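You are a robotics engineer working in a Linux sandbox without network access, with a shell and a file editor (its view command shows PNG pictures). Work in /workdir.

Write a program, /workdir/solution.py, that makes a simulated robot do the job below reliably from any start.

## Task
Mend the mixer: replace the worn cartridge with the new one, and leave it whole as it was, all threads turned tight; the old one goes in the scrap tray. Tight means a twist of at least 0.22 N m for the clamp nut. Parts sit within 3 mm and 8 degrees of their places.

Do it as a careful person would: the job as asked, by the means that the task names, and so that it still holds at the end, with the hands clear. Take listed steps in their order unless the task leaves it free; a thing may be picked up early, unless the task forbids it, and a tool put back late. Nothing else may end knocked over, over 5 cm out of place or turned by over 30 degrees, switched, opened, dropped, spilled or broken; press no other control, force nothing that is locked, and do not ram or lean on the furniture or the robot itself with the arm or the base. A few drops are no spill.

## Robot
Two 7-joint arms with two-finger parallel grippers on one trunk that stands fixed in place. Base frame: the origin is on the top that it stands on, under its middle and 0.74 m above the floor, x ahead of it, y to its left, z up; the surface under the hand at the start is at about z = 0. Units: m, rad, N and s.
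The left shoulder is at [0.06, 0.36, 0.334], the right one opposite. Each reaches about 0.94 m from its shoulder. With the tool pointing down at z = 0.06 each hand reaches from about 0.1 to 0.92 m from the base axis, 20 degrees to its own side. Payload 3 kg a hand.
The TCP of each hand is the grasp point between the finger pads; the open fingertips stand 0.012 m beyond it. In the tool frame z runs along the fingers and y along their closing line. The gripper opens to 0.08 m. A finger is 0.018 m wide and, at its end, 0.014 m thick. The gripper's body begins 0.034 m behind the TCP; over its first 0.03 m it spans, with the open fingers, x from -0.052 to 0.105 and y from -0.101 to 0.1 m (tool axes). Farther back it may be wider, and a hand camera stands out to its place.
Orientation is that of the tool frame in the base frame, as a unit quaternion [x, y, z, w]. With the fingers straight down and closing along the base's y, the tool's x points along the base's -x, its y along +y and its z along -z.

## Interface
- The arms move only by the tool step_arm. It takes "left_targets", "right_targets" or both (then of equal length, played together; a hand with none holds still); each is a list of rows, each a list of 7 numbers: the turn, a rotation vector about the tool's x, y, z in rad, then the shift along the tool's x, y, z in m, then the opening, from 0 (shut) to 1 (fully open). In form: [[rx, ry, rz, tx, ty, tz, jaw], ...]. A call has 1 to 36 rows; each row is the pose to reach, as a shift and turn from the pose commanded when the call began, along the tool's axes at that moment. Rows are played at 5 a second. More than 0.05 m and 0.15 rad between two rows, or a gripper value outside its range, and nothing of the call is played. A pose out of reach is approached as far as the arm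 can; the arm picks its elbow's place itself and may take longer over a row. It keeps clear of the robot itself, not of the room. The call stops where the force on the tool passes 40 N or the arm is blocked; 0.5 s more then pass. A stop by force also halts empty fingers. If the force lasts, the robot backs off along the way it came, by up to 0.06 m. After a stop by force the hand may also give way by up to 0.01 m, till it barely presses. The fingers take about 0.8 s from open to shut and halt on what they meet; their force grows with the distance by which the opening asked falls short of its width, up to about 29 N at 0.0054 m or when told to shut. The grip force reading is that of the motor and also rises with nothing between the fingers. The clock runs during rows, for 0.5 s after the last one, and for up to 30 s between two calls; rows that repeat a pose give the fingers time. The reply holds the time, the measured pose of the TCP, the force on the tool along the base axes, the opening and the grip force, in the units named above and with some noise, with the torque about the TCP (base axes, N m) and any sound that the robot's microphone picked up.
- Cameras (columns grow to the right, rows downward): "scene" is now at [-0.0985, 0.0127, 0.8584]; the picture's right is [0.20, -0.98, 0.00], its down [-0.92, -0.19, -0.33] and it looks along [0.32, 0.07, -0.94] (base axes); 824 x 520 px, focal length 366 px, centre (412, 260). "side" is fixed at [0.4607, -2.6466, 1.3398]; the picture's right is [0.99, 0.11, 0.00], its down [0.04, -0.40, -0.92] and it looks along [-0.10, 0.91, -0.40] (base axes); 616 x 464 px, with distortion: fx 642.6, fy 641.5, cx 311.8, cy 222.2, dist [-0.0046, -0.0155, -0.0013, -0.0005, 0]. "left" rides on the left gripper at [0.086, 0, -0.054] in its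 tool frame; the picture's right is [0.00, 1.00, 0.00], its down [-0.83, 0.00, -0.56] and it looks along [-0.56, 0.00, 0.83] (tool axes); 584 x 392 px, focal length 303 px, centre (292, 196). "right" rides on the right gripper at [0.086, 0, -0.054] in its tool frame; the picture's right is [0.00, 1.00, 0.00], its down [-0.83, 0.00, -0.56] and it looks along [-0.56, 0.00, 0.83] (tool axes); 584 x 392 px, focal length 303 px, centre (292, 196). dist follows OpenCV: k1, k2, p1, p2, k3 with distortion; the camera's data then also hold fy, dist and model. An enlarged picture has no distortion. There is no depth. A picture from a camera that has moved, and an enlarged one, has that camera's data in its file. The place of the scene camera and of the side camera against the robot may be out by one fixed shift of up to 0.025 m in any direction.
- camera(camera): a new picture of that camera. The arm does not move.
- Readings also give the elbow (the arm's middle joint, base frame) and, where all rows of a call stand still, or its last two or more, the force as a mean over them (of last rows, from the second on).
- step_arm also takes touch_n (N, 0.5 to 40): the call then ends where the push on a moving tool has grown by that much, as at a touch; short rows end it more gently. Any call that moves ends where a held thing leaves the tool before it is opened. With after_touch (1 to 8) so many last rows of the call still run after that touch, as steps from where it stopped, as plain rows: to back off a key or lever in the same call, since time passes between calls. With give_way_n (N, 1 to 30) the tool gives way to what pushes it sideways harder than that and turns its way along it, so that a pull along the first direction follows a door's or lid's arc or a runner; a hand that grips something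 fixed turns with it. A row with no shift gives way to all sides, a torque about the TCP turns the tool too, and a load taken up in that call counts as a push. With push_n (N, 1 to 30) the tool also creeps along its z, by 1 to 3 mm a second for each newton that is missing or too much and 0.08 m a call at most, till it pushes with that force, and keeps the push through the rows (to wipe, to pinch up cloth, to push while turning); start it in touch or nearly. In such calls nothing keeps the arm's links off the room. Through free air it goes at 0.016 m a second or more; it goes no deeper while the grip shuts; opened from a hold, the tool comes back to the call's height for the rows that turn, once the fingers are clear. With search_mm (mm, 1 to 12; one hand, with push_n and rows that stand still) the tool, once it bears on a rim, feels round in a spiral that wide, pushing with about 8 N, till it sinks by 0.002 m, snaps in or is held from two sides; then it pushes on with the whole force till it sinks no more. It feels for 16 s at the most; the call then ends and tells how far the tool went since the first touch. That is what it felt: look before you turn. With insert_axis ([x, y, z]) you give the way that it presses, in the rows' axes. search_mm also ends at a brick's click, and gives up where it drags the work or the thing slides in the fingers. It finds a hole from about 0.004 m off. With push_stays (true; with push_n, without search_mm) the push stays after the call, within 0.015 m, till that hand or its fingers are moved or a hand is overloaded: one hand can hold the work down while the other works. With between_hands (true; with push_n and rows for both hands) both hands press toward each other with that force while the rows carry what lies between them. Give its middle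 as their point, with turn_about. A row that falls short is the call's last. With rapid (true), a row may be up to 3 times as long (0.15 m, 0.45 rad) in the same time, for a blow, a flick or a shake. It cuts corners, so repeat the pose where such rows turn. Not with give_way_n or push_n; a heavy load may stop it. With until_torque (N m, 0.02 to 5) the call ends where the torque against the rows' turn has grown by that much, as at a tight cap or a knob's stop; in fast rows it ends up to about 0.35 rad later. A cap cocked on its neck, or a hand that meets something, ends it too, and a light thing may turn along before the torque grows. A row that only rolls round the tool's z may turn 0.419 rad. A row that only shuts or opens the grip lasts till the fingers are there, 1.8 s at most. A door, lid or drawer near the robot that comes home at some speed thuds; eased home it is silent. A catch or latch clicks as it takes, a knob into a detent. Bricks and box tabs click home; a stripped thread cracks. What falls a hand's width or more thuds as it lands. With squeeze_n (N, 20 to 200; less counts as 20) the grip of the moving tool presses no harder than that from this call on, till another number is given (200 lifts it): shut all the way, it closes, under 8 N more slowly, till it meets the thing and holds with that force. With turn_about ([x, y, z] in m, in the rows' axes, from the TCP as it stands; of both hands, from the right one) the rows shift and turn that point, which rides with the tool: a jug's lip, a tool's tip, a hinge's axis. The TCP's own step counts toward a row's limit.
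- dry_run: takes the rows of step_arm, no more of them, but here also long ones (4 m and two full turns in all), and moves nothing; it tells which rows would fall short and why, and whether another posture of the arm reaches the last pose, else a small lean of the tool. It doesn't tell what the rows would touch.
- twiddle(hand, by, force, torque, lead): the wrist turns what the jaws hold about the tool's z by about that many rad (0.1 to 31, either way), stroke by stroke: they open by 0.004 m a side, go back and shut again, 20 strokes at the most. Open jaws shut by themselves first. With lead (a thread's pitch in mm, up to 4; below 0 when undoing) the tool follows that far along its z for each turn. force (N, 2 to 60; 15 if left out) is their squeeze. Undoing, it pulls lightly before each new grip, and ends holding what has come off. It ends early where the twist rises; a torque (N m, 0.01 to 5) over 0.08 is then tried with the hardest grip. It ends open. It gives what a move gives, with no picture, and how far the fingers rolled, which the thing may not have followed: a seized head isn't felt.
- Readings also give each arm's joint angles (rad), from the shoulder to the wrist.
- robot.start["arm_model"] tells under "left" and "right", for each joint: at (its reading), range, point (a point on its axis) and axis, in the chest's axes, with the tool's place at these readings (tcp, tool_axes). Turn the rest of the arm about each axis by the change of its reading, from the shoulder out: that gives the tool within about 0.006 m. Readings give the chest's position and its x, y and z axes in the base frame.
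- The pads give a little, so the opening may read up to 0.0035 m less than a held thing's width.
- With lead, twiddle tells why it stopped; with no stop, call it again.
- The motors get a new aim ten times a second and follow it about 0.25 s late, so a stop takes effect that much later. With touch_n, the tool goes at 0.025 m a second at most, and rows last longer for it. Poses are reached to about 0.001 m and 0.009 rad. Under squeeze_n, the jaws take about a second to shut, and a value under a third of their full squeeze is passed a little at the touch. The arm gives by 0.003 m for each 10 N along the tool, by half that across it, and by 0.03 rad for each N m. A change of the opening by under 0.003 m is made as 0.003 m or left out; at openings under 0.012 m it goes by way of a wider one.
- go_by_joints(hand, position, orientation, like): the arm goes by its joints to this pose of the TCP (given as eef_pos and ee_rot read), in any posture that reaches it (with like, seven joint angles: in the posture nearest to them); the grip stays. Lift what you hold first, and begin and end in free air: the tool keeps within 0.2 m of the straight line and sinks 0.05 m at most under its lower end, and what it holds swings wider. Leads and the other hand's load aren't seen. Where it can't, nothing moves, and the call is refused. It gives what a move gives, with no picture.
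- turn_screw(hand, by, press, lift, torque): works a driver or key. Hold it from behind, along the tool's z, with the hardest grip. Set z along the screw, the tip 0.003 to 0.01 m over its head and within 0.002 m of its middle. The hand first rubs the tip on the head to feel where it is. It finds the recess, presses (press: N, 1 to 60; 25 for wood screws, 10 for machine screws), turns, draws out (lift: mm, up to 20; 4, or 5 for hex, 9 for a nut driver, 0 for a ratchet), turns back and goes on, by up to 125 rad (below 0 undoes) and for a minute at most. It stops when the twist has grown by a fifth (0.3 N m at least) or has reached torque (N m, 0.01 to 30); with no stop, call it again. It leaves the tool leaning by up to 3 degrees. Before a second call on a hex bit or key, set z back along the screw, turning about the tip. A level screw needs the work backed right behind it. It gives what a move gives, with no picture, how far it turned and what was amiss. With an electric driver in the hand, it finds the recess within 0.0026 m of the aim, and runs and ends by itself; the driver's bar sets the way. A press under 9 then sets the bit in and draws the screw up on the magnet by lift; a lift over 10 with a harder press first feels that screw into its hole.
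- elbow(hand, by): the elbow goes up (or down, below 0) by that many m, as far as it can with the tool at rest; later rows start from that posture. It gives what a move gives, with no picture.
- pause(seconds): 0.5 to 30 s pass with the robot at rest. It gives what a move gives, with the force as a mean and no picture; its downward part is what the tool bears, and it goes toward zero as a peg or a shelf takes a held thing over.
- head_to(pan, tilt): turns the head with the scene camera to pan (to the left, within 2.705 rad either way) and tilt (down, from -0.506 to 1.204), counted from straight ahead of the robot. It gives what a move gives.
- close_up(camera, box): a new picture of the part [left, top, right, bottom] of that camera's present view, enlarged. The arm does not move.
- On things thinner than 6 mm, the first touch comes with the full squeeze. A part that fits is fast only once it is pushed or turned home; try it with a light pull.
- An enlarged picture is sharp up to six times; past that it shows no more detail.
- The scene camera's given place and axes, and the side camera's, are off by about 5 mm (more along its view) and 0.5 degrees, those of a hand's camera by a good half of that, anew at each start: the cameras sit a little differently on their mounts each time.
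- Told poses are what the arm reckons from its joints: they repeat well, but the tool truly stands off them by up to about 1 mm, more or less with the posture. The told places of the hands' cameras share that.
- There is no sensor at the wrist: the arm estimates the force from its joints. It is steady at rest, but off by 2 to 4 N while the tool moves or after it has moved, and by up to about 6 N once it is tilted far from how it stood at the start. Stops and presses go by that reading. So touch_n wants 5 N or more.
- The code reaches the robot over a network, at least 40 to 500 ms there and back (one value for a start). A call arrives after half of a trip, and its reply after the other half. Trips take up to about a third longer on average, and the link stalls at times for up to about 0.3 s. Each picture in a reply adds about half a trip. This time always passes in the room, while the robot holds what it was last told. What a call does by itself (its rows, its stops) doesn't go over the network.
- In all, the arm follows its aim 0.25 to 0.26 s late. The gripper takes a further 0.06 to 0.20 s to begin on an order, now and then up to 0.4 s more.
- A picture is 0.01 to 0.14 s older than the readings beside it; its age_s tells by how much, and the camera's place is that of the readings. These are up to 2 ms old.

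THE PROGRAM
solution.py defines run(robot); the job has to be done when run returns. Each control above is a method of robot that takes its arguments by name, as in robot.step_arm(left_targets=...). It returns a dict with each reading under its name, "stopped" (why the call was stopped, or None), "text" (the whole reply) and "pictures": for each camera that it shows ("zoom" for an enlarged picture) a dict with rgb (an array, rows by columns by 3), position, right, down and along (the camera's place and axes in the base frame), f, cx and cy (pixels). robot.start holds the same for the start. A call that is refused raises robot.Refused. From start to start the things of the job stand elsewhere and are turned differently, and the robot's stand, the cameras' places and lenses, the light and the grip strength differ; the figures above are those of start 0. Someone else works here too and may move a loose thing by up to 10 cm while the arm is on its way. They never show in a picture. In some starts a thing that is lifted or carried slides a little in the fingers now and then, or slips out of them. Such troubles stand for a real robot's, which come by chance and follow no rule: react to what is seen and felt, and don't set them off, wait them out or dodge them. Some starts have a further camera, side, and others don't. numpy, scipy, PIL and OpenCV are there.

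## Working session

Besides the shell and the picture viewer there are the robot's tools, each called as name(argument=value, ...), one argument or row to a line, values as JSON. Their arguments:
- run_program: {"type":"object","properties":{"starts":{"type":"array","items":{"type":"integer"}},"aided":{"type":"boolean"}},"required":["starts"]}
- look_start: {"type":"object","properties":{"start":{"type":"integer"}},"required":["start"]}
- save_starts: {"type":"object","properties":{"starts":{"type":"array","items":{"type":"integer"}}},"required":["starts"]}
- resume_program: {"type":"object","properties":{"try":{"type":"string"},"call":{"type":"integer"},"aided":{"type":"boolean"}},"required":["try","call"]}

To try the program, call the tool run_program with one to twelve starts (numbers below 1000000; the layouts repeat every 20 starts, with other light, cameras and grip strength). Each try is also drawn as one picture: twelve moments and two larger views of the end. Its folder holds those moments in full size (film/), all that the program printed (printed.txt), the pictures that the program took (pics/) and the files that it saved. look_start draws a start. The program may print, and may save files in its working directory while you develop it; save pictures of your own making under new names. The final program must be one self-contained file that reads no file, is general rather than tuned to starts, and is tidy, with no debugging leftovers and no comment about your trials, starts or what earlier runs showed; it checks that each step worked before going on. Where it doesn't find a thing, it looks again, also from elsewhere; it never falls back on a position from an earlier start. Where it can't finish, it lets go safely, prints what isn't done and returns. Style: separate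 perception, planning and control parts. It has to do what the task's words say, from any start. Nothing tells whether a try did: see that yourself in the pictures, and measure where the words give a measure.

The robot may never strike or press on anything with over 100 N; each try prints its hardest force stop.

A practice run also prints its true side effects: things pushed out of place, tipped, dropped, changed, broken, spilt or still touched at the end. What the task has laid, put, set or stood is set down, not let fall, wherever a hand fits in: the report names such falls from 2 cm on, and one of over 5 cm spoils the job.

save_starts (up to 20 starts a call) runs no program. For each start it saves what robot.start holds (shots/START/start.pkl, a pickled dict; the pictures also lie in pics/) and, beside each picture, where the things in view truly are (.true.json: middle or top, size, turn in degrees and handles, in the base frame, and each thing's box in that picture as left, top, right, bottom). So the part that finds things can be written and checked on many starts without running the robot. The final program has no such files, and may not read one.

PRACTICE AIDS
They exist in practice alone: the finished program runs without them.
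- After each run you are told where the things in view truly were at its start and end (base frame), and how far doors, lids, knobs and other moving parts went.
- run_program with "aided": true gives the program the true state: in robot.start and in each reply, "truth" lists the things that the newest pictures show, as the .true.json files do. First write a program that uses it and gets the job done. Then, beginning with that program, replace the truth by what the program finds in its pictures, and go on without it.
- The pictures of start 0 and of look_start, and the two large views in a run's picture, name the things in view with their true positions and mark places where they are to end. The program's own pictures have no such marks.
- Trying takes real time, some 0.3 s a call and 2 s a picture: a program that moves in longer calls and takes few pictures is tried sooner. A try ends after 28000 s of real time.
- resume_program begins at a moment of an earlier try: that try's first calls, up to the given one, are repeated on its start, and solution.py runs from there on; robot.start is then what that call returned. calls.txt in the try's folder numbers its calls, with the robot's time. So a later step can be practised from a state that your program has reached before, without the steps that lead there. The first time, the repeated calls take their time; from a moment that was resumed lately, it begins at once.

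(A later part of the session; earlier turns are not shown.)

```bash
cd /workdir; cat src/50_control.py src/60_hands.py
```

```text
# =============================================================================
# Control: one arm's moves, grips and touches
# =============================================================================

class Arm:
    """One arm. Rows are counted from where the tool is measured to be, so that each call takes
    out what the last one left over."""
    ROWS_A_CALL = 22

    def __init__(self, robot, side):
        self.robot, self.side = robot, side
        self.sounds = ""
        self.read(robot.start)
        self.jaw = min(1.0, self.opening / FULL_OPENING)

    def read(self, reply):
        def reading(name):
            return reply[f"{self.side}_{name}"]

        self.tool = Pose(np.array(reading("eef_pos"), float),
                         Rotation.from_quat(reading("ee_rot")).as_matrix())
        self.opening, self.joints = reading("opening"), reading("joint angles")
        self.sounds += "".join(line for line in reply["text"].splitlines() if line.startswith("heard"))

    @property
    def stance(self):
        stance = stance_of(self.side, self.tool)
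        stance[3] = self.joints[6] + wrap(stance[3] - self.joints[6])
        return stance

    def call(self, control, **arguments):
        """Use one of the robot's controls. Gives why it stopped, or an empty text."""
        try:
            reply = getattr(self.robot, control)(**arguments)
        except self.robot.Refused as refusal:
            raise Trouble(f"the {self.side} arm refused a move: {refusal}") from refusal
        self.read(reply)
        stop = reply["stopped"] or ""
        if "left the tool" in stop:
            raise Slipped(f"a part slipped out of the {self.side} hand")
        if "out of reach" in reply["text"]:
            raise Trouble(f"the {self.side} arm fell short")
        return stop

    def rows(self, poses):
        """The rows for these poses, with turns that run on past half a turn."""
        rows, last = [], np.zeros(3)
        for pose in poses:
            step = self.tool.inverse() @ pose
            short = Rotation.from_matrix(step.axes).as_rotvec()
            long = short * (1 - 2 * np.pi / max(np.linalg.norm(short), 1e-9))
            last = short if np.linalg.norm(short - last) <= np.linalg.norm(long - last) else long
            rows.append([float(value) for value in (*last, *step.origin, self.jaw)])
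        return {f"{self.side}_targets": rows}

    def can_follow(self, poses):
        picks = np.unique(np.linspace(0, len(poses) - 1, 34).round().astype(int))
        try:
            return "fall short" not in self.robot.dry_run(**self.rows([poses[i] for i in picks]))["text"]
        except self.robot.Refused:
            return False

    def follow(self, poses, touch=None):
        """Go through these poses. With touch (N) the move ends at that push; tells whether it did."""
        options = {} if touch is None else {"touch_n": touch}
        for first in range(0, len(poses), self.ROWS_A_CALL):
            stop = self.call("step_arm", **self.rows(poses[first:first + self.ROWS_A_CALL]), **options)
            if "as much as was asked" in stop:
                return True
            if stop:
                raise Trouble(f"the {self.side} hand was stopped: {stop}")
        return False

    def travel(self, poses, opening=None):
        """Go through these poses and come to rest, opening an empty hand on the way."""
        if opening is not None:
            self.jaw = opening / FULL_OPENING
        self.follow(poses + poses[-1:] * 2)

    def line_to(self, goal, stride=0.025):
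        way, swing = goal.origin - self.tool.origin, turn_between(self.tool.axes, goal.axes)
        count = int(max(np.linalg.norm(way) / stride, np.linalg.norm(swing) / 0.1)) + 1
        return [self.tool.turned(share * swing).shifted(share * way)
                for share in np.arange(1, count + 1) / count]

    def move_to(self, goal, stride=0.025):
        self.travel(self.line_to(goal, stride))

    def feel_to(self, goal, force=7.0, stride=0.002):
        """Go slowly and straight toward a pose. Tells whether something stopped the tool."""
        return self.follow(self.line_to(goal, stride), force)

    def close_in(self, goal, steps=3):
        """Come to a pose along the tool, ending in short steps that each correct the last."""
        for left in range(steps, -1, -1):
            if self.feel_to(backed(goal, 0.003 * left), 14.0, 0.005):
                raise Trouble(f"the {self.side} hand met something on its way in")

    def set_opening(self, opening, wait=0):
        self.jaw = min(1.0, opening / FULL_OPENING)
        self.follow([self.tool] * (1 + wait))

    def press(self, force, **options):
        """Push along the tool with this force, standing still otherwise."""
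        self.call("step_arm", **self.rows([self.tool] * 5), push_n=force, **options)

    def press_and_twist(self, force, angles):
        """Push along the tool while it turns about its axis through these angles."""
        turns = [self.tool.turned(angle * self.tool.axes[:, 2]) for angle in angles]
        self.call("step_arm", **self.rows(turns), push_n=force)

    def twiddle(self, **options):
        stop = self.call("twiddle", hand=self.side, **options)
        self.jaw = 0.0 if "still held" in stop else min(1.0, self.opening / FULL_OPENING)
        return stop

    def straighten(self):
        """Take the plainest posture on the spot, pointing down with the wrist untwisted."""
        distance, azimuth, height = self.stance[:3]
        tool = tool_at(self.side, [np.clip(distance, 0.36, 0.6), azimuth, height, 0, 0, 0])
        self.call("go_by_joints", hand=self.side, position=[*map(float, tool.origin)],
                  orientation=[*map(float, Rotation.from_matrix(tool.axes).as_quat())],
                  like=[-HANDEDNESS[self.side] * float(azimuth), 0.0, 0.0, 2.5, 0.0, 0.9, 0.0])

    def pause(self, seconds):
        self.call("pause", seconds=seconds)
# =============================================================================
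# Skills: looking, taking, carrying and setting down
# =============================================================================

class Worker:
    """The robot at the bench: its arms, its cameras and what it knows."""

    def __init__(self, robot):
        self.world = World()
        self.arms = {side: Arm(robot, side) for side in SHOULDERS}
        self.cameras = {side: Camera(robot, side, lambda arm=arm: arm.tool)
                        for side, arm in self.arms.items()}
        self.cameras["scene"] = Camera(robot, "scene")
        self.arm = self.arms["right"]   # the one at work; the other rests
        self.load = self.held = None    # the part in its hand, and its pose in the tool frame
        self.leads = {}                 # where to begin looking for parts whose pose is not sure

    # --- getting about -------------------------------------------------------

    def go(self, moves, back=HOVER):
        """Bring a hand to the first of these moves that it can get to, stopping short by back."""
        failed = []
        for move in moves:
            if any(move.is_like(other) for other in failed):
                continue
            self.take_turn(move.side)
            if self.travel(move, back):
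                return move
            failed.append(move)
            if len(failed) > 12:
                break
        raise Trouble("no hand gets there")

    def travel(self, move, back=0.0):
        arm, hover = self.arms[move.side], backed(move.tool, back)
        points = hand_cloud(move.opening)
        if self.load:
            points = np.vstack([points, self.held.outer(PARTS[self.load].shape.points[::3])])
        routes = ([arm.line_to(hover)] if close_to(arm.tool, hover, 0.02, 0.2) else
                  plan_routes(self.world.obstacles(), move.side, arm.stance, hover, points))
        for route in routes:
            if arm.can_follow(route + [backed(move.tool, back / 2), move.tool]):
                arm.travel(route, None if self.load else move.opening)
                return True
        return False

    def rest(self, side):
        arm, move = self.arms[side], rest_move(side)
        if not close_to(arm.tool, move.tool, 0.02, 0.2) and not self.travel(move):
            self.unwind(arm)
            if not self.travel(move):
                raise Trouble(f"the {side} hand does not get clear")

    def unwind(self, arm):
        """Lift an empty hand well over everything and straighten its arm."""
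        arm.move_to(arm.tool.shifted(max(0.0, 0.33 - arm.tool.origin[2]) * UP))
        arm.straighten()

    def take_turn(self, side):
        """Let this arm work, with the other out of its way."""
        if self.arm.side != side:
            self.rest(self.arm.side)
            self.arm = self.arms[side]

    def look_from(self, sides, target, unlike=(), rise=HOVER + 0.01):
        now = {side: arm.tool for side, arm in self.arms.items()}
        return self.go(plan_looks(self.world, sides, target, now, unlike, rise), back=0.0)

    # --- looking -------------------------------------------------------------

    def view(self, point=None, size=0.0):
        return self.cameras[self.arm.side].view(point, size)

    def view_of(self, name, pose, margin=0.03):
        shape = PARTS[name].shape
        return self.view(pose.outer(shape.middle), np.max(shape.high - shape.low) + 2 * margin)

    def screens(self, *but):
        """What may stand between the working hand's camera and a thing."""
        hand = [(fingers(round(self.arm.opening + 0.0005 * bool(self.load), 3)), self.arm.tool)]
        if self.load and self.load not in but:
            hand.append((PARTS[self.load].shape, self.arm.tool @ self.held))
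        return self.world.sights("leaflet", *but) + hand

    def sides(self):
        return sorted(self.arms, key=lambda side: side != self.arm.side)

    def calibrate(self, side):
        """Find how a hand's camera sits, from views of the mixer. The working hand's views also
        tell exactly where the mixer stands."""
        world, camera, tools, views = self.world, self.cameras[side], [], []
        leading = side == working_side(world)
        camera.mount = None
        for _ in range(3 if leading else 2):
            target = world.mixer.shifted(0.05 * UP).origin
            tools.append(self.look_from([side], target, tools, rise=0.16).tool)
            views.append(self.view(target, 0.22))
            if leading and len(views) == 1:
                mixer = best_of(search(views[0], WHOLE_MIXER, [world.mixer], 0.04,
                                       LEVEL * [1, 1, 8, 1, 1, 1], step=0.004, swing=0.1), MAYBE)
                if mixer is None:
                    raise Trouble("the hand camera does not show the mixer")
                world.mixer = Pose.level(mixer.origin * [1, 1, 0], mixer.heading)
        mount, world.mixer = fit_mount(views, world, (0.004, 0.004, 0.03) if leading else (1e-5,) * 3)
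        for view in views:
            view.camera = view.told @ mount
        if max(edge_support(view, PLATE, world.mixer, world.sights("plate"))[0] for view in views) < SURE:
            raise Trouble(f"the {side} hand's views of the mixer do not agree")
        camera.mount = mount

    def ready_camera(self, side):
        """Calibrate this hand's camera before its first use. Tells whether the hand had to move."""
        needed = self.cameras[side].mount is None
        if needed:
            self.calibrate(side)
        return needed

    def survey(self):
        """Look over the bench from the head with both arms at rest; find the tray again."""
        for side in self.arms:
            self.rest(side)
        world, scene = self.world, self.cameras["scene"]
        view = scene.view()
        world.leaflet = find_leaflet(view, world.sights("leaflet")) or world.leaflet
        world.tray = find_tray(view, world.sights("tray", "leaflet")) or world.tray
        world.bench, world.bare = bench_maps(view, world)
        return view

    def wide_views(self, lead):
        """Views of the bench for as long as they are wanted: over the lead, from the head, and
        from all round the mixer."""
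        middle = self.world.mixer.origin
        if lead is not None:
            self.look_with_any(lead * [1, 1, 0], rise=0.24)
            yield self.view()
        whole = self.survey()
        yield self.cameras["scene"].view(middle, 0.5)
        yield whole
        for angle in headings(6):
            with suppress(Trouble):
                self.look_with_any(middle + 0.16 * unit(angle), rise=0.24)
                yield self.view()

    def look_with_any(self, target, unlike=(), rise=HOVER + 0.01):
        """Bring a hand with a calibrated camera over a point."""
        while self.ready_camera(self.look_from(self.sides(), target, unlike, rise).side):
            pass

    def inspect(self, name, spot):
        """Look at a spot closely, from as many sides as it takes. Gives the part's pose or None."""
        world, tools, views = self.world, [], []
        aloft = np.linalg.norm((spot - world.mixer.origin)[:2]) < 0.03
        target = spot * [1, 1, 0] + (world.summit if aloft else PARTS[name].shape.middle[2]) * UP
        for count in range(1, 5):
            self.look_with_any(target, tools, HOVER + (0.03 if aloft else 0.015))
            tools.append(self.arm.tool)
            views.append(self.view(target, 0.17 if name == "lever" else 0.13))
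            merit, pose = examine(views, world, name, target, self.screens(name))
            if merit < (MAYBE if count < 3 else SURE):
                return None
            target, lead = pose.outer(PARTS[name].shape.middle), np.inf
            if name == "new" and pose.tilt < 0.6:
                pose, lead = turn_to_tab(views, name, pose, world.sights("leaflet", name))
            plain = pose.tilt < 0.03 and not aloft and name != "new"
            if merit >= SURE and (plain or count > 1) and (lead > 6 or count == 4):
                return pose
        return None

    def locate(self, name):
        """Make sure of where a loose part is, searching for it if need be."""
        world = self.world
        if name in world.loose and name not in self.leads:
            return
        lead, known = self.leads.get(name), world.loose.pop(name, None)
        if lead is not None:
            world.strangers.append(lead * [1, 1, 0])
        world.strangers.append(world.mixer.origin + (world.summit - 0.02) * UP)
        pose = None if known is None else self.inspect(name, lead)
        if pose is None:
            pose = self.hunt(name, lead)
        world.strangers.clear()
        world.loose[name] = pose
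        self.leads.pop(name, None)

    def hunt(self, name, lead):
        tried = []
        for view in self.wide_views(lead):
            for sighting in find_anywhere(view, self.world, name, self.screens(name))[:3]:
                spot = sighting.pose.outer(PARTS[name].shape.middle)
                if sighting.merit >= MAYBE and all(np.linalg.norm(spot - old) > 0.015 for old in tried):
                    tried.append(spot)
                    with suppress(Trouble):
                        pose = self.inspect(name, spot)
                        if pose is not None:
                            return pose
        raise Trouble(f"the {PARTS[name].title} is nowhere to be seen")

    def doubt(self, name, place):
        self.leads[name] = np.array(place, float)

    def check_hold(self):
        """See how the part sits in the hand now."""
        name, arm = self.load, self.arm
        if arm.opening < PARTS[name].width - 0.01:
            raise Slipped(f"the {PARTS[name].title} is not in the hand")
        held = find_in_hand(self.view_of(name, arm.tool @ self.held, 0.018), name, arm.tool,
                            self.held, self.screens(name))
        self.held = self.held if held is None else held

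    # --- taking and setting down ---------------------------------------------

    def grip(self, name, pose):
        self.arm.set_opening(0.0)
        if abs(self.arm.opening - PARTS[name].width) > 0.005:
            raise Trouble(f"the fingers did not close on the {PARTS[name].title}")
        self.note_held(name, pose)

    def note_held(self, name, pose):
        held = self.arm.tool.inverse() @ pose
        self.load = name
        self.held = held.shifted([0.0, -held.outer(PARTS[name].waists[0] * UP)[1], 0.0])
        self.world.loose.pop(name, None)

    def lift_clear(self, way):
        """Draw the held part this way until it is free of the mixer or off the bench."""
        part, arm = PARTS[self.load], self.arm
        pose = arm.tool @ self.held
        aloft = np.linalg.norm((pose.origin - self.world.mixer.origin)[:2]) < 0.03
        if aloft:
            arm.move_to(arm.tool.shifted(0.014 * way), 0.002)
        rise = self.world.summit + 0.015 - part.lowest(arm.tool @ self.held) if aloft else HOVER
        arm.move_to(arm.tool.shifted(max(rise, 0.001) * way), 0.012)
        self.check_hold()

    def pick_up(self, name, takers, to_fit=False):
        world = self.world
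        for _ in range(5):
            self.locate(name)
            pose = world.loose[name]
            move = self.go(plan_grasps(world, name, takers, to_fit))
            if self.ready_camera(move.side):
                continue
            seen = find_again(self.view_of(name, pose), name, pose, self.screens(name))
            self.doubt(name, pose.outer(PARTS[name].shape.middle))
            if seen is not None and close_to(seen, pose, 0.012, 0.25):
                self.arm.close_in(seen @ pose.inverse() @ move.tool)
                self.grip(name, seen)
                aloft = seen.origin[2] > 0.06
                return self.lift_clear(UP if aloft else -move.tool.axes[:, 2])
        raise Trouble(f"the {PARTS[name].title} does not stay where it was seen")

    def put_down(self, spots, is_ready):
        """Set the held part on one of the spots that spots() gives. is_ready(view, place) looks at
        the place from above, and notes what it sees."""
        name, arm = self.load, self.arm
        for _ in range(5):
            move = self.go(plan_puts(self.world, arm.side, name, self.held, spots(), arm.tool))
            place = (move.tool @ self.held).outer(PARTS[name].shape.middle[2] * UP)
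            if is_ready(self.view(), place * [1, 1, 0]):
                break
        else:
            raise Trouble(f"there is no free place for the {PARTS[name].title}")
        self.check_hold()
        floor = self.world.floor(place)
        tool = move.tool.shifted((floor - PARTS[name].lowest(move.tool @ self.held)) * UP)
        if arm.feel_to(backed(tool, 0.02), 12.0, 0.005):
            self.world.strangers.append(place * [1, 1, 0])
            raise Trouble(f"something is in the way of the {PARTS[name].title}")
        arm.feel_to(tool.shifted(-0.004 * UP))
        self.let_go()

    def let_go(self):
        """Open the fingers, a crack at first so that the part settles between them, and back off."""
        name, arm = self.load, self.arm
        pose = arm.tool @ self.held
        self.load = None
        self.world.loose[name] = pose
        self.doubt(name, pose.outer(PARTS[name].shape.middle))
        if pose.tilt > 0.1:
            arm.set_opening(PARTS[name].width + 0.005, wait=4)
        arm.set_opening(finger_room(name)[0])
        arm.move_to(backed(arm.tool, HOVER), 0.015)

    def confirm(self, name):
        """See whether a part that was let go stands where it was left."""
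        pose = self.world.loose[name]
        if pose.tilt < 0.1:
            upright = Pose.level([*pose.origin[:2], self.world.floor(pose.origin)], pose.heading)
            seen = find_again(self.view_of(name, upright), name, upright, self.screens(name))
            if seen is not None:
                self.world.loose[name] = seen
                del self.leads[name]

    def put_on_bench(self, takers):
        """Set the held part down, as near upright as can be, for the first of these hands."""
        name, world = self.load, self.world

        def is_free(view, place):
            if is_bare(view, place, PARTS[name].radius + 0.012, self.screens("tray", *world.loose)):
                return True
            world.strangers.append(place)
            return False

        self.put_down(partial(bench_spots, world, name, {self.arm.side, *takers[:1]}), is_free)
        self.confirm(name)

    def put_in_tray(self):
        name, world = self.load, self.world

        def has_stayed(view, _):
            tray = find_tray(view, self.screens("tray"))
            if tray is None:
                raise Trouble("the tray is not where it was")
            stayed = np.linalg.norm(tray.origin - world.tray.origin) < 0.008
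            world.tray = tray
            return stayed

        self.put_down(partial(tray_spots, world), has_stayed)
        self.confirm(name)

    def recover(self):
        """After a trouble, get the hand free: set down what it still holds, or note where that
        may have fallen."""
        arm, name = self.arm, self.load
        arm.pause(1.5)
        if name and arm.opening > PARTS[name].width - 0.01:
            with suppress(Trouble):
                self.lift_clear(UP)
                return self.put_on_bench([working_side(self.world)])
        if self.load and arm.opening > PARTS[name].width - 0.01:
            arm.feel_to(arm.tool.shifted(-arm.tool.origin[2] * UP), stride=0.004)
            return self.let_go()
        if self.load:
            self.doubt(name, arm.tool.origin)
            self.load = None
        arm.set_opening(max(arm.opening, 0.02) + 0.016 if arm.opening > 0.01 else 0.0)
        if arm.tool.origin[2] < 0.2:
            arm.move_to(backed(arm.tool, HOVER), 0.015)
```

```bash
cd /workdir; cat src/70_job.py dev/trace.py
```

```text
# =============================================================================
# The job
# =============================================================================

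NUT_PITCH = 1.5    # mm
THREAD = 0.004     # how far above its seat the nut rests when it is off its thread
NUT_TORQUE = 0.4   # N m, well over the 0.22 that count as tight
PUSH_FITS = ("sleeve", "lever")
TRIES = 8


class Job(Worker):
    """The steps of mending the mixer."""

    def steps(self):
        """(what is to be done, how) in order."""
        yield "find the mixer, the tray and the new cartridge", self.get_bearings
        for name in reversed(STACK):
            yield f"take off the {PARTS[name].title}", partial(self.set_aside, name)
        yield "put the worn cartridge in the scrap tray", self.scrap
        for name in ("new", *STACK):
            yield f"fit the {PARTS[name].title}", partial(self.fit, name)
        yield "see that the worn cartridge is in the tray, and clear the hands", self.finish

    def persist(self, step):
        for tries_left in reversed(range(TRIES)):
            try:
                return step()
            except Trouble as trouble:
                with suppress(Trouble):
                    self.recover()
                if not tries_left:
                    raise
                print(f"trying again: {trouble}")

    def get_bearings(self):
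        world, scene = self.world, self.cameras["scene"]
        for side in self.arms:
            self.rest(side)
        scene.mount = None
        view = scene.view()
        seen = find_mixer(view)
        if seen is None:
            raise Trouble("the mixer is not to be seen")
        world.mixer = Pose.level(seen.origin * [1, 1, 0], seen.heading)
        world.fitted = ["old", *STACK]
        world.leaflet = find_leaflet(view, world.sights("leaflet"))
        self.calibrate(working_side(world))
        scene.mount = Pose((world.mixer.origin - seen.origin) @ view.told.axes, np.eye(3))
        self.survey()
        view = scene.view(world.mixer.origin, 0.6)
        new = best_of(find_anywhere(view, world, "new", world.sights("new")), MAYBE)
        if new is None:
            self.locate("new")
        else:
            world.loose["new"] = new
            self.doubt("new", new.outer(PARTS["new"].shape.middle))

    # --- taking apart --------------------------------------------------------

    def take_off(self, name):
        """Take the topmost part off the mixer."""
        world, side = self.world, working_side(self.world)
        move = self.go(plan_removals(world, side, name, self.arms[side].tool))
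        self.arm.close_in(move.tool)
        if name == "nut":
            self.unscrew()
            return self.pick_up(name, [side])
        self.grip(name, world.seat(name))
        world.fitted.remove(name)
        self.lift_clear(UP)

    def unscrew(self):
        """Undo the nut and leave it resting on its thread, for the arm has to unwind."""
        world, arm = self.world, self.arm
        for _ in range(3):
            if "come off" in arm.twiddle(by=-30, force=30, lead=-NUT_PITCH):
                arm.feel_to(arm.tool.shifted(-0.02 * UP))
                break
        world.fitted.remove("nut")
        world.loose["nut"] = world.seat("nut").shifted(THREAD * UP)
        self.leave_nut()

    def leave_nut(self):
        self.arm.set_opening(finger_room("nut")[0])
        self.unwind(self.arm)

    def note_if_threaded(self):
        """A nut that sits lower than it would rest is still on its thread."""
        world = self.world
        self.locate("nut")
        if np.linalg.norm(world.loose["nut"].origin - world.seat("nut").origin) < 0.6 * THREAD:
            del world.loose["nut"]
            world.fitted.append("nut")

    def is_set_aside(self, name):
        """Whether a part is off the mixer and out of the tray."""
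        self.locate(name)
        middle = self.world.loose[name].outer(PARTS[name].shape.middle)
        return self.world.floor(middle) == 0.0 and middle[2] < 0.05

    def set_aside(self, name):
        takers = [working_side(self.world)]
        if name == "nut" and name not in self.world.fitted:
            self.note_if_threaded()
        if name in self.world.fitted:
            self.take_off(name)
            self.put_on_bench(takers)
        if not self.is_set_aside(name):
            self.pick_up(name, takers)
            self.put_on_bench(takers)
            if not self.is_set_aside(name):
                raise Trouble(f"the {PARTS[name].title} is not on the bench")

    def in_tray(self, name):
        self.locate(name)
        points = self.world.tray.inner(self.world.loose[name].outer(PARTS[name].shape.points))
        return (np.abs(points[:, :2]).max(0) < TRAY.high[:2]).all() and points[:, 2].min() < 0.012

    def scrap(self):
        """Stand the worn cartridge in the tray, by way of the bench if no hand reaches both."""
        for _ in range(5):
            self.survey()
            if self.world.tray is None:
                raise Trouble("the scrap tray is not to be seen")
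            takers = tray_takers(self.world)
            if "old" in self.world.fitted:
                self.take_off("old")
            else:
                self.pick_up("old", takers)
            if self.arm.side in takers:
                self.put_in_tray()
                if self.in_tray("old"):
                    return
            else:
                self.put_on_bench(takers)
        raise Trouble("the worn cartridge does not get into the tray")

    # --- putting together ----------------------------------------------------

    def fit(self, name):
        """Take a part, standing it up or handing it over first if need be, and fit it."""
        world, side = self.world, working_side(self.world)
        if name in world.fitted:
            self.take_off(name)
            self.put_on_bench([side])
        for _ in range(6):
            self.pick_up(name, [side], to_fit=True)
            if self.arm.side == side and plan_fittings(world, side, name, self.held):
                self.insert(name)
                return self.check_seated(name)
            self.put_on_bench([side])
        raise Trouble(f"there is no hold on the {PARTS[name].title} with which to fit it")

    def foot_height(self):
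        """How far the held part is above its seat."""
        return (self.arm.tool @ self.held).origin[2] - PARTS[self.load].seat

    def insert(self, name):
        world, arm, part = self.world, self.arm, PARTS[name]
        moves = rank_at_mixer(world, name, plan_fittings(world, arm.side, name, self.held), arm.tool)
        above = (world.summit + 0.015 - part.seat) * UP
        move = self.go((replace(move, tool=move.tool.shifted(above)) for move in moves), back=0.0)
        self.check_hold()
        seated = min((move.tool for move in plan_fittings(world, arm.side, name, self.held) or [move]),
                     key=lambda tool: np.linalg.norm(turn_between(tool.axes, arm.tool.axes)))
        arm.sounds = ""
        self.slide_on(name, seated)
        if name in PUSH_FITS:
            self.press_home()
        if name == "nut":
            self.screw_down(seated)
        else:
            self.let_go()

    def slide_on(self, name, seated):
        """Lower the part over the mixer until it bears on its seat, its catch or its thread."""
        arm, part = self.arm, PARTS[name]
        slack = {"nut": 0.0065, "sleeve": 0.006, "lever": 0.005}.get(name, 0.0025)
        for rise in (0.008, 0.005, 0.002):
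            if arm.feel_to(seated.shifted((part.entry - part.seat + rise) * UP), 10.0, 0.004):
                break
        for _ in range(4):
            arm.feel_to(arm.tool.shifted(-(self.foot_height() + 0.004) * UP))
            if self.foot_height() > slack:
                self.check_hold()
            if self.foot_height() <= slack:
                return
            if name == "new" and self.foot_height() < 0.008:
                arm.press_and_twist(6.0, 0.16 * np.sin(np.linspace(0, 2 * np.pi, 21)))
            else:
                arm.press(9.0, search_mm=4)
        raise Trouble(f"the {part.title} does not go on")

    def press_home(self):
        for force in (15, 22, 30, 30):
            if "snap" not in self.arm.sounds:
                self.arm.press(force)
        if "snap" not in self.arm.sounds:
            raise Trouble(f"the {PARTS[self.load].title} does not snap home")

    def screw_down(self, seated):
        """Take the nut squarely where it rests on its thread, and turn it tight."""
        world, arm, part = self.world, self.arm, PARTS["nut"]
        square = Pose(world.seat("nut").origin + (THREAD + part.grip) * UP, tool_axes(yaw_of(seated)))
        arm.set_opening(part.width + 0.008)
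        self.load = None
        world.fitted.append("nut")
        arm.close_in(square, steps=1)
        for _ in range(4):
            if "torque asked for" in arm.twiddle(by=30, force=30, lead=NUT_PITCH, torque=NUT_TORQUE):
                break
        else:
            raise Trouble("the clamp nut does not get tight")
        self.leave_nut()
        self.go(plan_removals(world, arm.side, "nut", arm.tool))

    def check_seated(self, name):
        world = self.world
        seat = world.seat(name)
        sighting = measure_on_mixer(self.view_of(name, seat, 0.02), name, seat, self.screens(name))
        if sighting.merit < MAYBE or not close_to(sighting.pose, seat, 0.0025, 0.1):
            raise Trouble(f"the {PARTS[name].title} is not on its seat")
        world.loose.pop(name, None)
        self.leads.pop(name, None)
        if name not in world.fitted:
            world.fitted.append(name)

    def finish(self):
        world = self.world
        tray = world.tray
        self.survey()
        if np.linalg.norm(world.tray.origin - tray.origin) > 0.015:
            self.doubt("old", world.tray.origin)
        if not self.in_tray("old"):
            self.scrap()
        for side in self.arms:
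            self.rest(side)


def run(robot):
    job = Job(robot)
    steps = list(job.steps())
    for index, (_, step) in enumerate(steps):
        try:
            job.persist(step)
        except Trouble as trouble:
            with suppress(Trouble):
                job.rest(job.arm.side)
            print(f"Stopped: {trouble}. Not done:", "; ".join(what for what, _ in steps[index:]))
            return
    print("The mixer is whole again, and the worn cartridge is in the scrap tray.")
# ---- dev tracing
import builtins, time as _time, traceback as _tb, functools as _ft
np.set_printoptions(suppress=True,precision=1,linewidth=200)
_LOG=open('log.txt','w'); _S=dict(truth={},t=0,n=0,job=None,depth=0,cpu=_time.process_time())
_NAMES={'mixer lever':'lever','cover sleeve':'sleeve','clamp nut':'nut','pressure ring':'ring','worn cartridge':'old','new cartridge':'new','scrap tray':'tray'}
def log(*a): builtins.print(f"{_S['n']:4d} {_S['t']:6.1f}",'  '*_S['depth'],*a,file=_LOG,flush=True)
class _Robot:
    def __init__(s,r): s._r=r; s.start=r.start; s.Refused=r.Refused; s._take(r.start)
    def _take(s,rep):
        _S['t']=rep.get('time_s',_S['t'])
        for t in rep.get('truth') or []:
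            if t['name'] in _NAMES: _S['truth'][_NAMES[t['name']]]=dict(t,at=_S['n'])
    def __getattr__(s,k):
        def f(**a):
            _S['n']+=1
            try: rep=getattr(s._r,k)(**a)
            except s.Refused as e: log('REFUSED',k,str(e)[:200]); raise
            s._take(rep); txt=rep['text']; j=_S['job']
            notes=[l[l.find('(row'):][:110] if k=='dry_run' else l[:150] for l in txt.split('\n') if l.startswith(('heard','fingers rolled')) or 'out of reach' in l or 'fall short' in l or (a.get('search_mm') and 'search' in l)]
            st=rep.get('stopped') or ''
            if (notes or st or k in('twiddle','elbow','go_by_joints') or 'push_n' in a) and j:
                sd=j.arm.side
                log('.',k,{x:y for x,y in a.items() if x in('push_n','search_mm','touch_n')} or '','TOUCH' if 'as much as' in st else st[:110],*notes,*((np.array(rep[sd+'_eef_pos'])*1000,rep[sd+'_contact_force'],rep[sd+'_joint angles'] if k in('twiddle','elbow','go_by_joints') else '') if k!='dry_run' else ()))
            return rep
        return f
def _err(n,pose):
    t=_S['truth'].get(n)
    if pose is None: return 'None'
    s=f"at{pose.origin*1000} tilt {np.degrees(pose.tilt):.0f}"
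    if t is None or 'centre' not in t: return s
    P=pose.outer(PARTS[n].shape.points); c=(P.min(0)+P.max(0))/2
    if t['tilt']<8:
        h=np.radians(t['yaw']-90); o=np.array([*t['centre'][:2],t['foot_top_z'][0]])-unit(h)*{'lever':.0298,'new':.0015,'old':.0015}.get(n,0)
        s+=f" ERR{(pose.origin-o)*1000}"+(f" dh {np.degrees(wrap(pose.heading-h)):.1f}" if n in('lever','new') else '')
    else: s+=f" ERR~{(pose.outer(PARTS[n].shape.middle)-t['centre'])*1000}"
    return s+f" (true tilt {t['tilt']}{'' if t['at']>=_S['n']-1 else ' stale'})"
def _wrap(owner,name,after=None,quiet=False):
    f=owner[name] if isinstance(owner,dict) else getattr(owner,name)
    @_ft.wraps(f)
    def g(*a,**k):
        if not quiet: log('>',name,*[x if isinstance(x,(str,list)) else x*1000 for x in a if isinstance(x,(str,np.ndarray))]); _S['depth']+=1
        try: r=f(*a,**k)
        except Trouble as e:
            if not getattr(e,'_l',0): log('!!',name,e); e._l=1
            raise
        finally: _S['depth']-=not quiet
        if after: log('=',name,after(r,*a,**k))
        return r
    owner.__setitem__(name,g) if isinstance(owner,dict) else setattr(owner,name,g)
for _n in 'set_aside scrap fit finish pick_up put_on_bench put_in_tray recover hunt insert survey unwind'.split(): _wrap(Job,_n)
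_wrap(Job,'calibrate',lambda r,j,s:f"{j.cameras[s].mount.origin*1000} {Rotation.from_matrix(j.cameras[s].mount.axes).as_rotvec()*1000} mixer {j.world.mixer.origin*1000} {np.degrees(j.world.mixer.heading):.1f} "+_err('sleeve',j.world.seat('sleeve')),True)
_wrap(Job,'inspect',lambda r,j,n,s:_err(n,r))
_wrap(Job,'go',lambda r,j,*a,**k:f"{r.side} {r.tool.origin*1000} twist,pitch,roll {np.degrees(stance_of(r.side,r.tool)[3:]).round()}",True)
_wrap(Job,'check_hold',lambda r,j:f"{j.load} {j.held.origin*1000} lean {np.degrees(lean_of(j.held)):.1f} o {j.arm.opening} "+_err(j.load,j.arm.tool@j.held),True)
_G=globals(); _best=best_of
def best_of(s,least):
    _S['merit']=f"m{s[0].merit:.2f}({s[0].edges:.2f},{s[0].colour:.2f},{s[0].shown:.2f})" if s else 'none'; return _best(s,least)
_wrap(_G,'find_again',lambda r,v,n,*a,**k:f"{n} {_S['merit']} "+_err(n,r),True)
_wrap(_G,'find_in_hand',lambda r,*a:_S['merit']+(' NOT SEEN' if r is None else ''),True)
_wrap(_G,'find_tray',lambda r,*a:f"{_S['merit']} {None if r is None else r.origin*1000} true {_S['truth'].get('tray',{}).get('top')}",True)
_wrap(_G,'examine',lambda r,v,w,n,*a:f"{n} {len(v)} m{r[0]:.2f} "+_err(n,r[1]),True)
_wrap(_G,'turn_to_tab',lambda r,*a:f"lead {r[1]:.1f} "+_err('new',r[0]),True)
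_wrap(_G,'measure_on_mixer',lambda r,v,n,*a:f"{n} m{r.merit:.2f} "+_err(n,r.pose),True)
_wrap(_G,'find_anywhere',lambda r,v,w,n,*a:f"{n} "+' | '.join(f"m{s.merit:.2f} {(s.pose.origin*1000).round()} t{np.degrees(s.pose.tilt):.0f}" for s in r[:3])+f" TRUE {_S['truth'].get(n,{}).get('centre')} {_S['truth'].get(n,{}).get('tilt')}",True)
_wrap(_G,'is_bare',lambda r,*a:str(r),True)
_init=Job.__init__
def _init2(s,r): _init(s,r); _S['job']=s
Job.__init__=_init2
_run=run
def run(robot):
    try: _run(_Robot(robot))
    except Exception: log(_tb.format_exc()); builtins.print(_tb.format_exc()[-900:])
    builtins.print('cpu',round(_time.process_time()-_S['cpu']),'calls',_S['n'])
```

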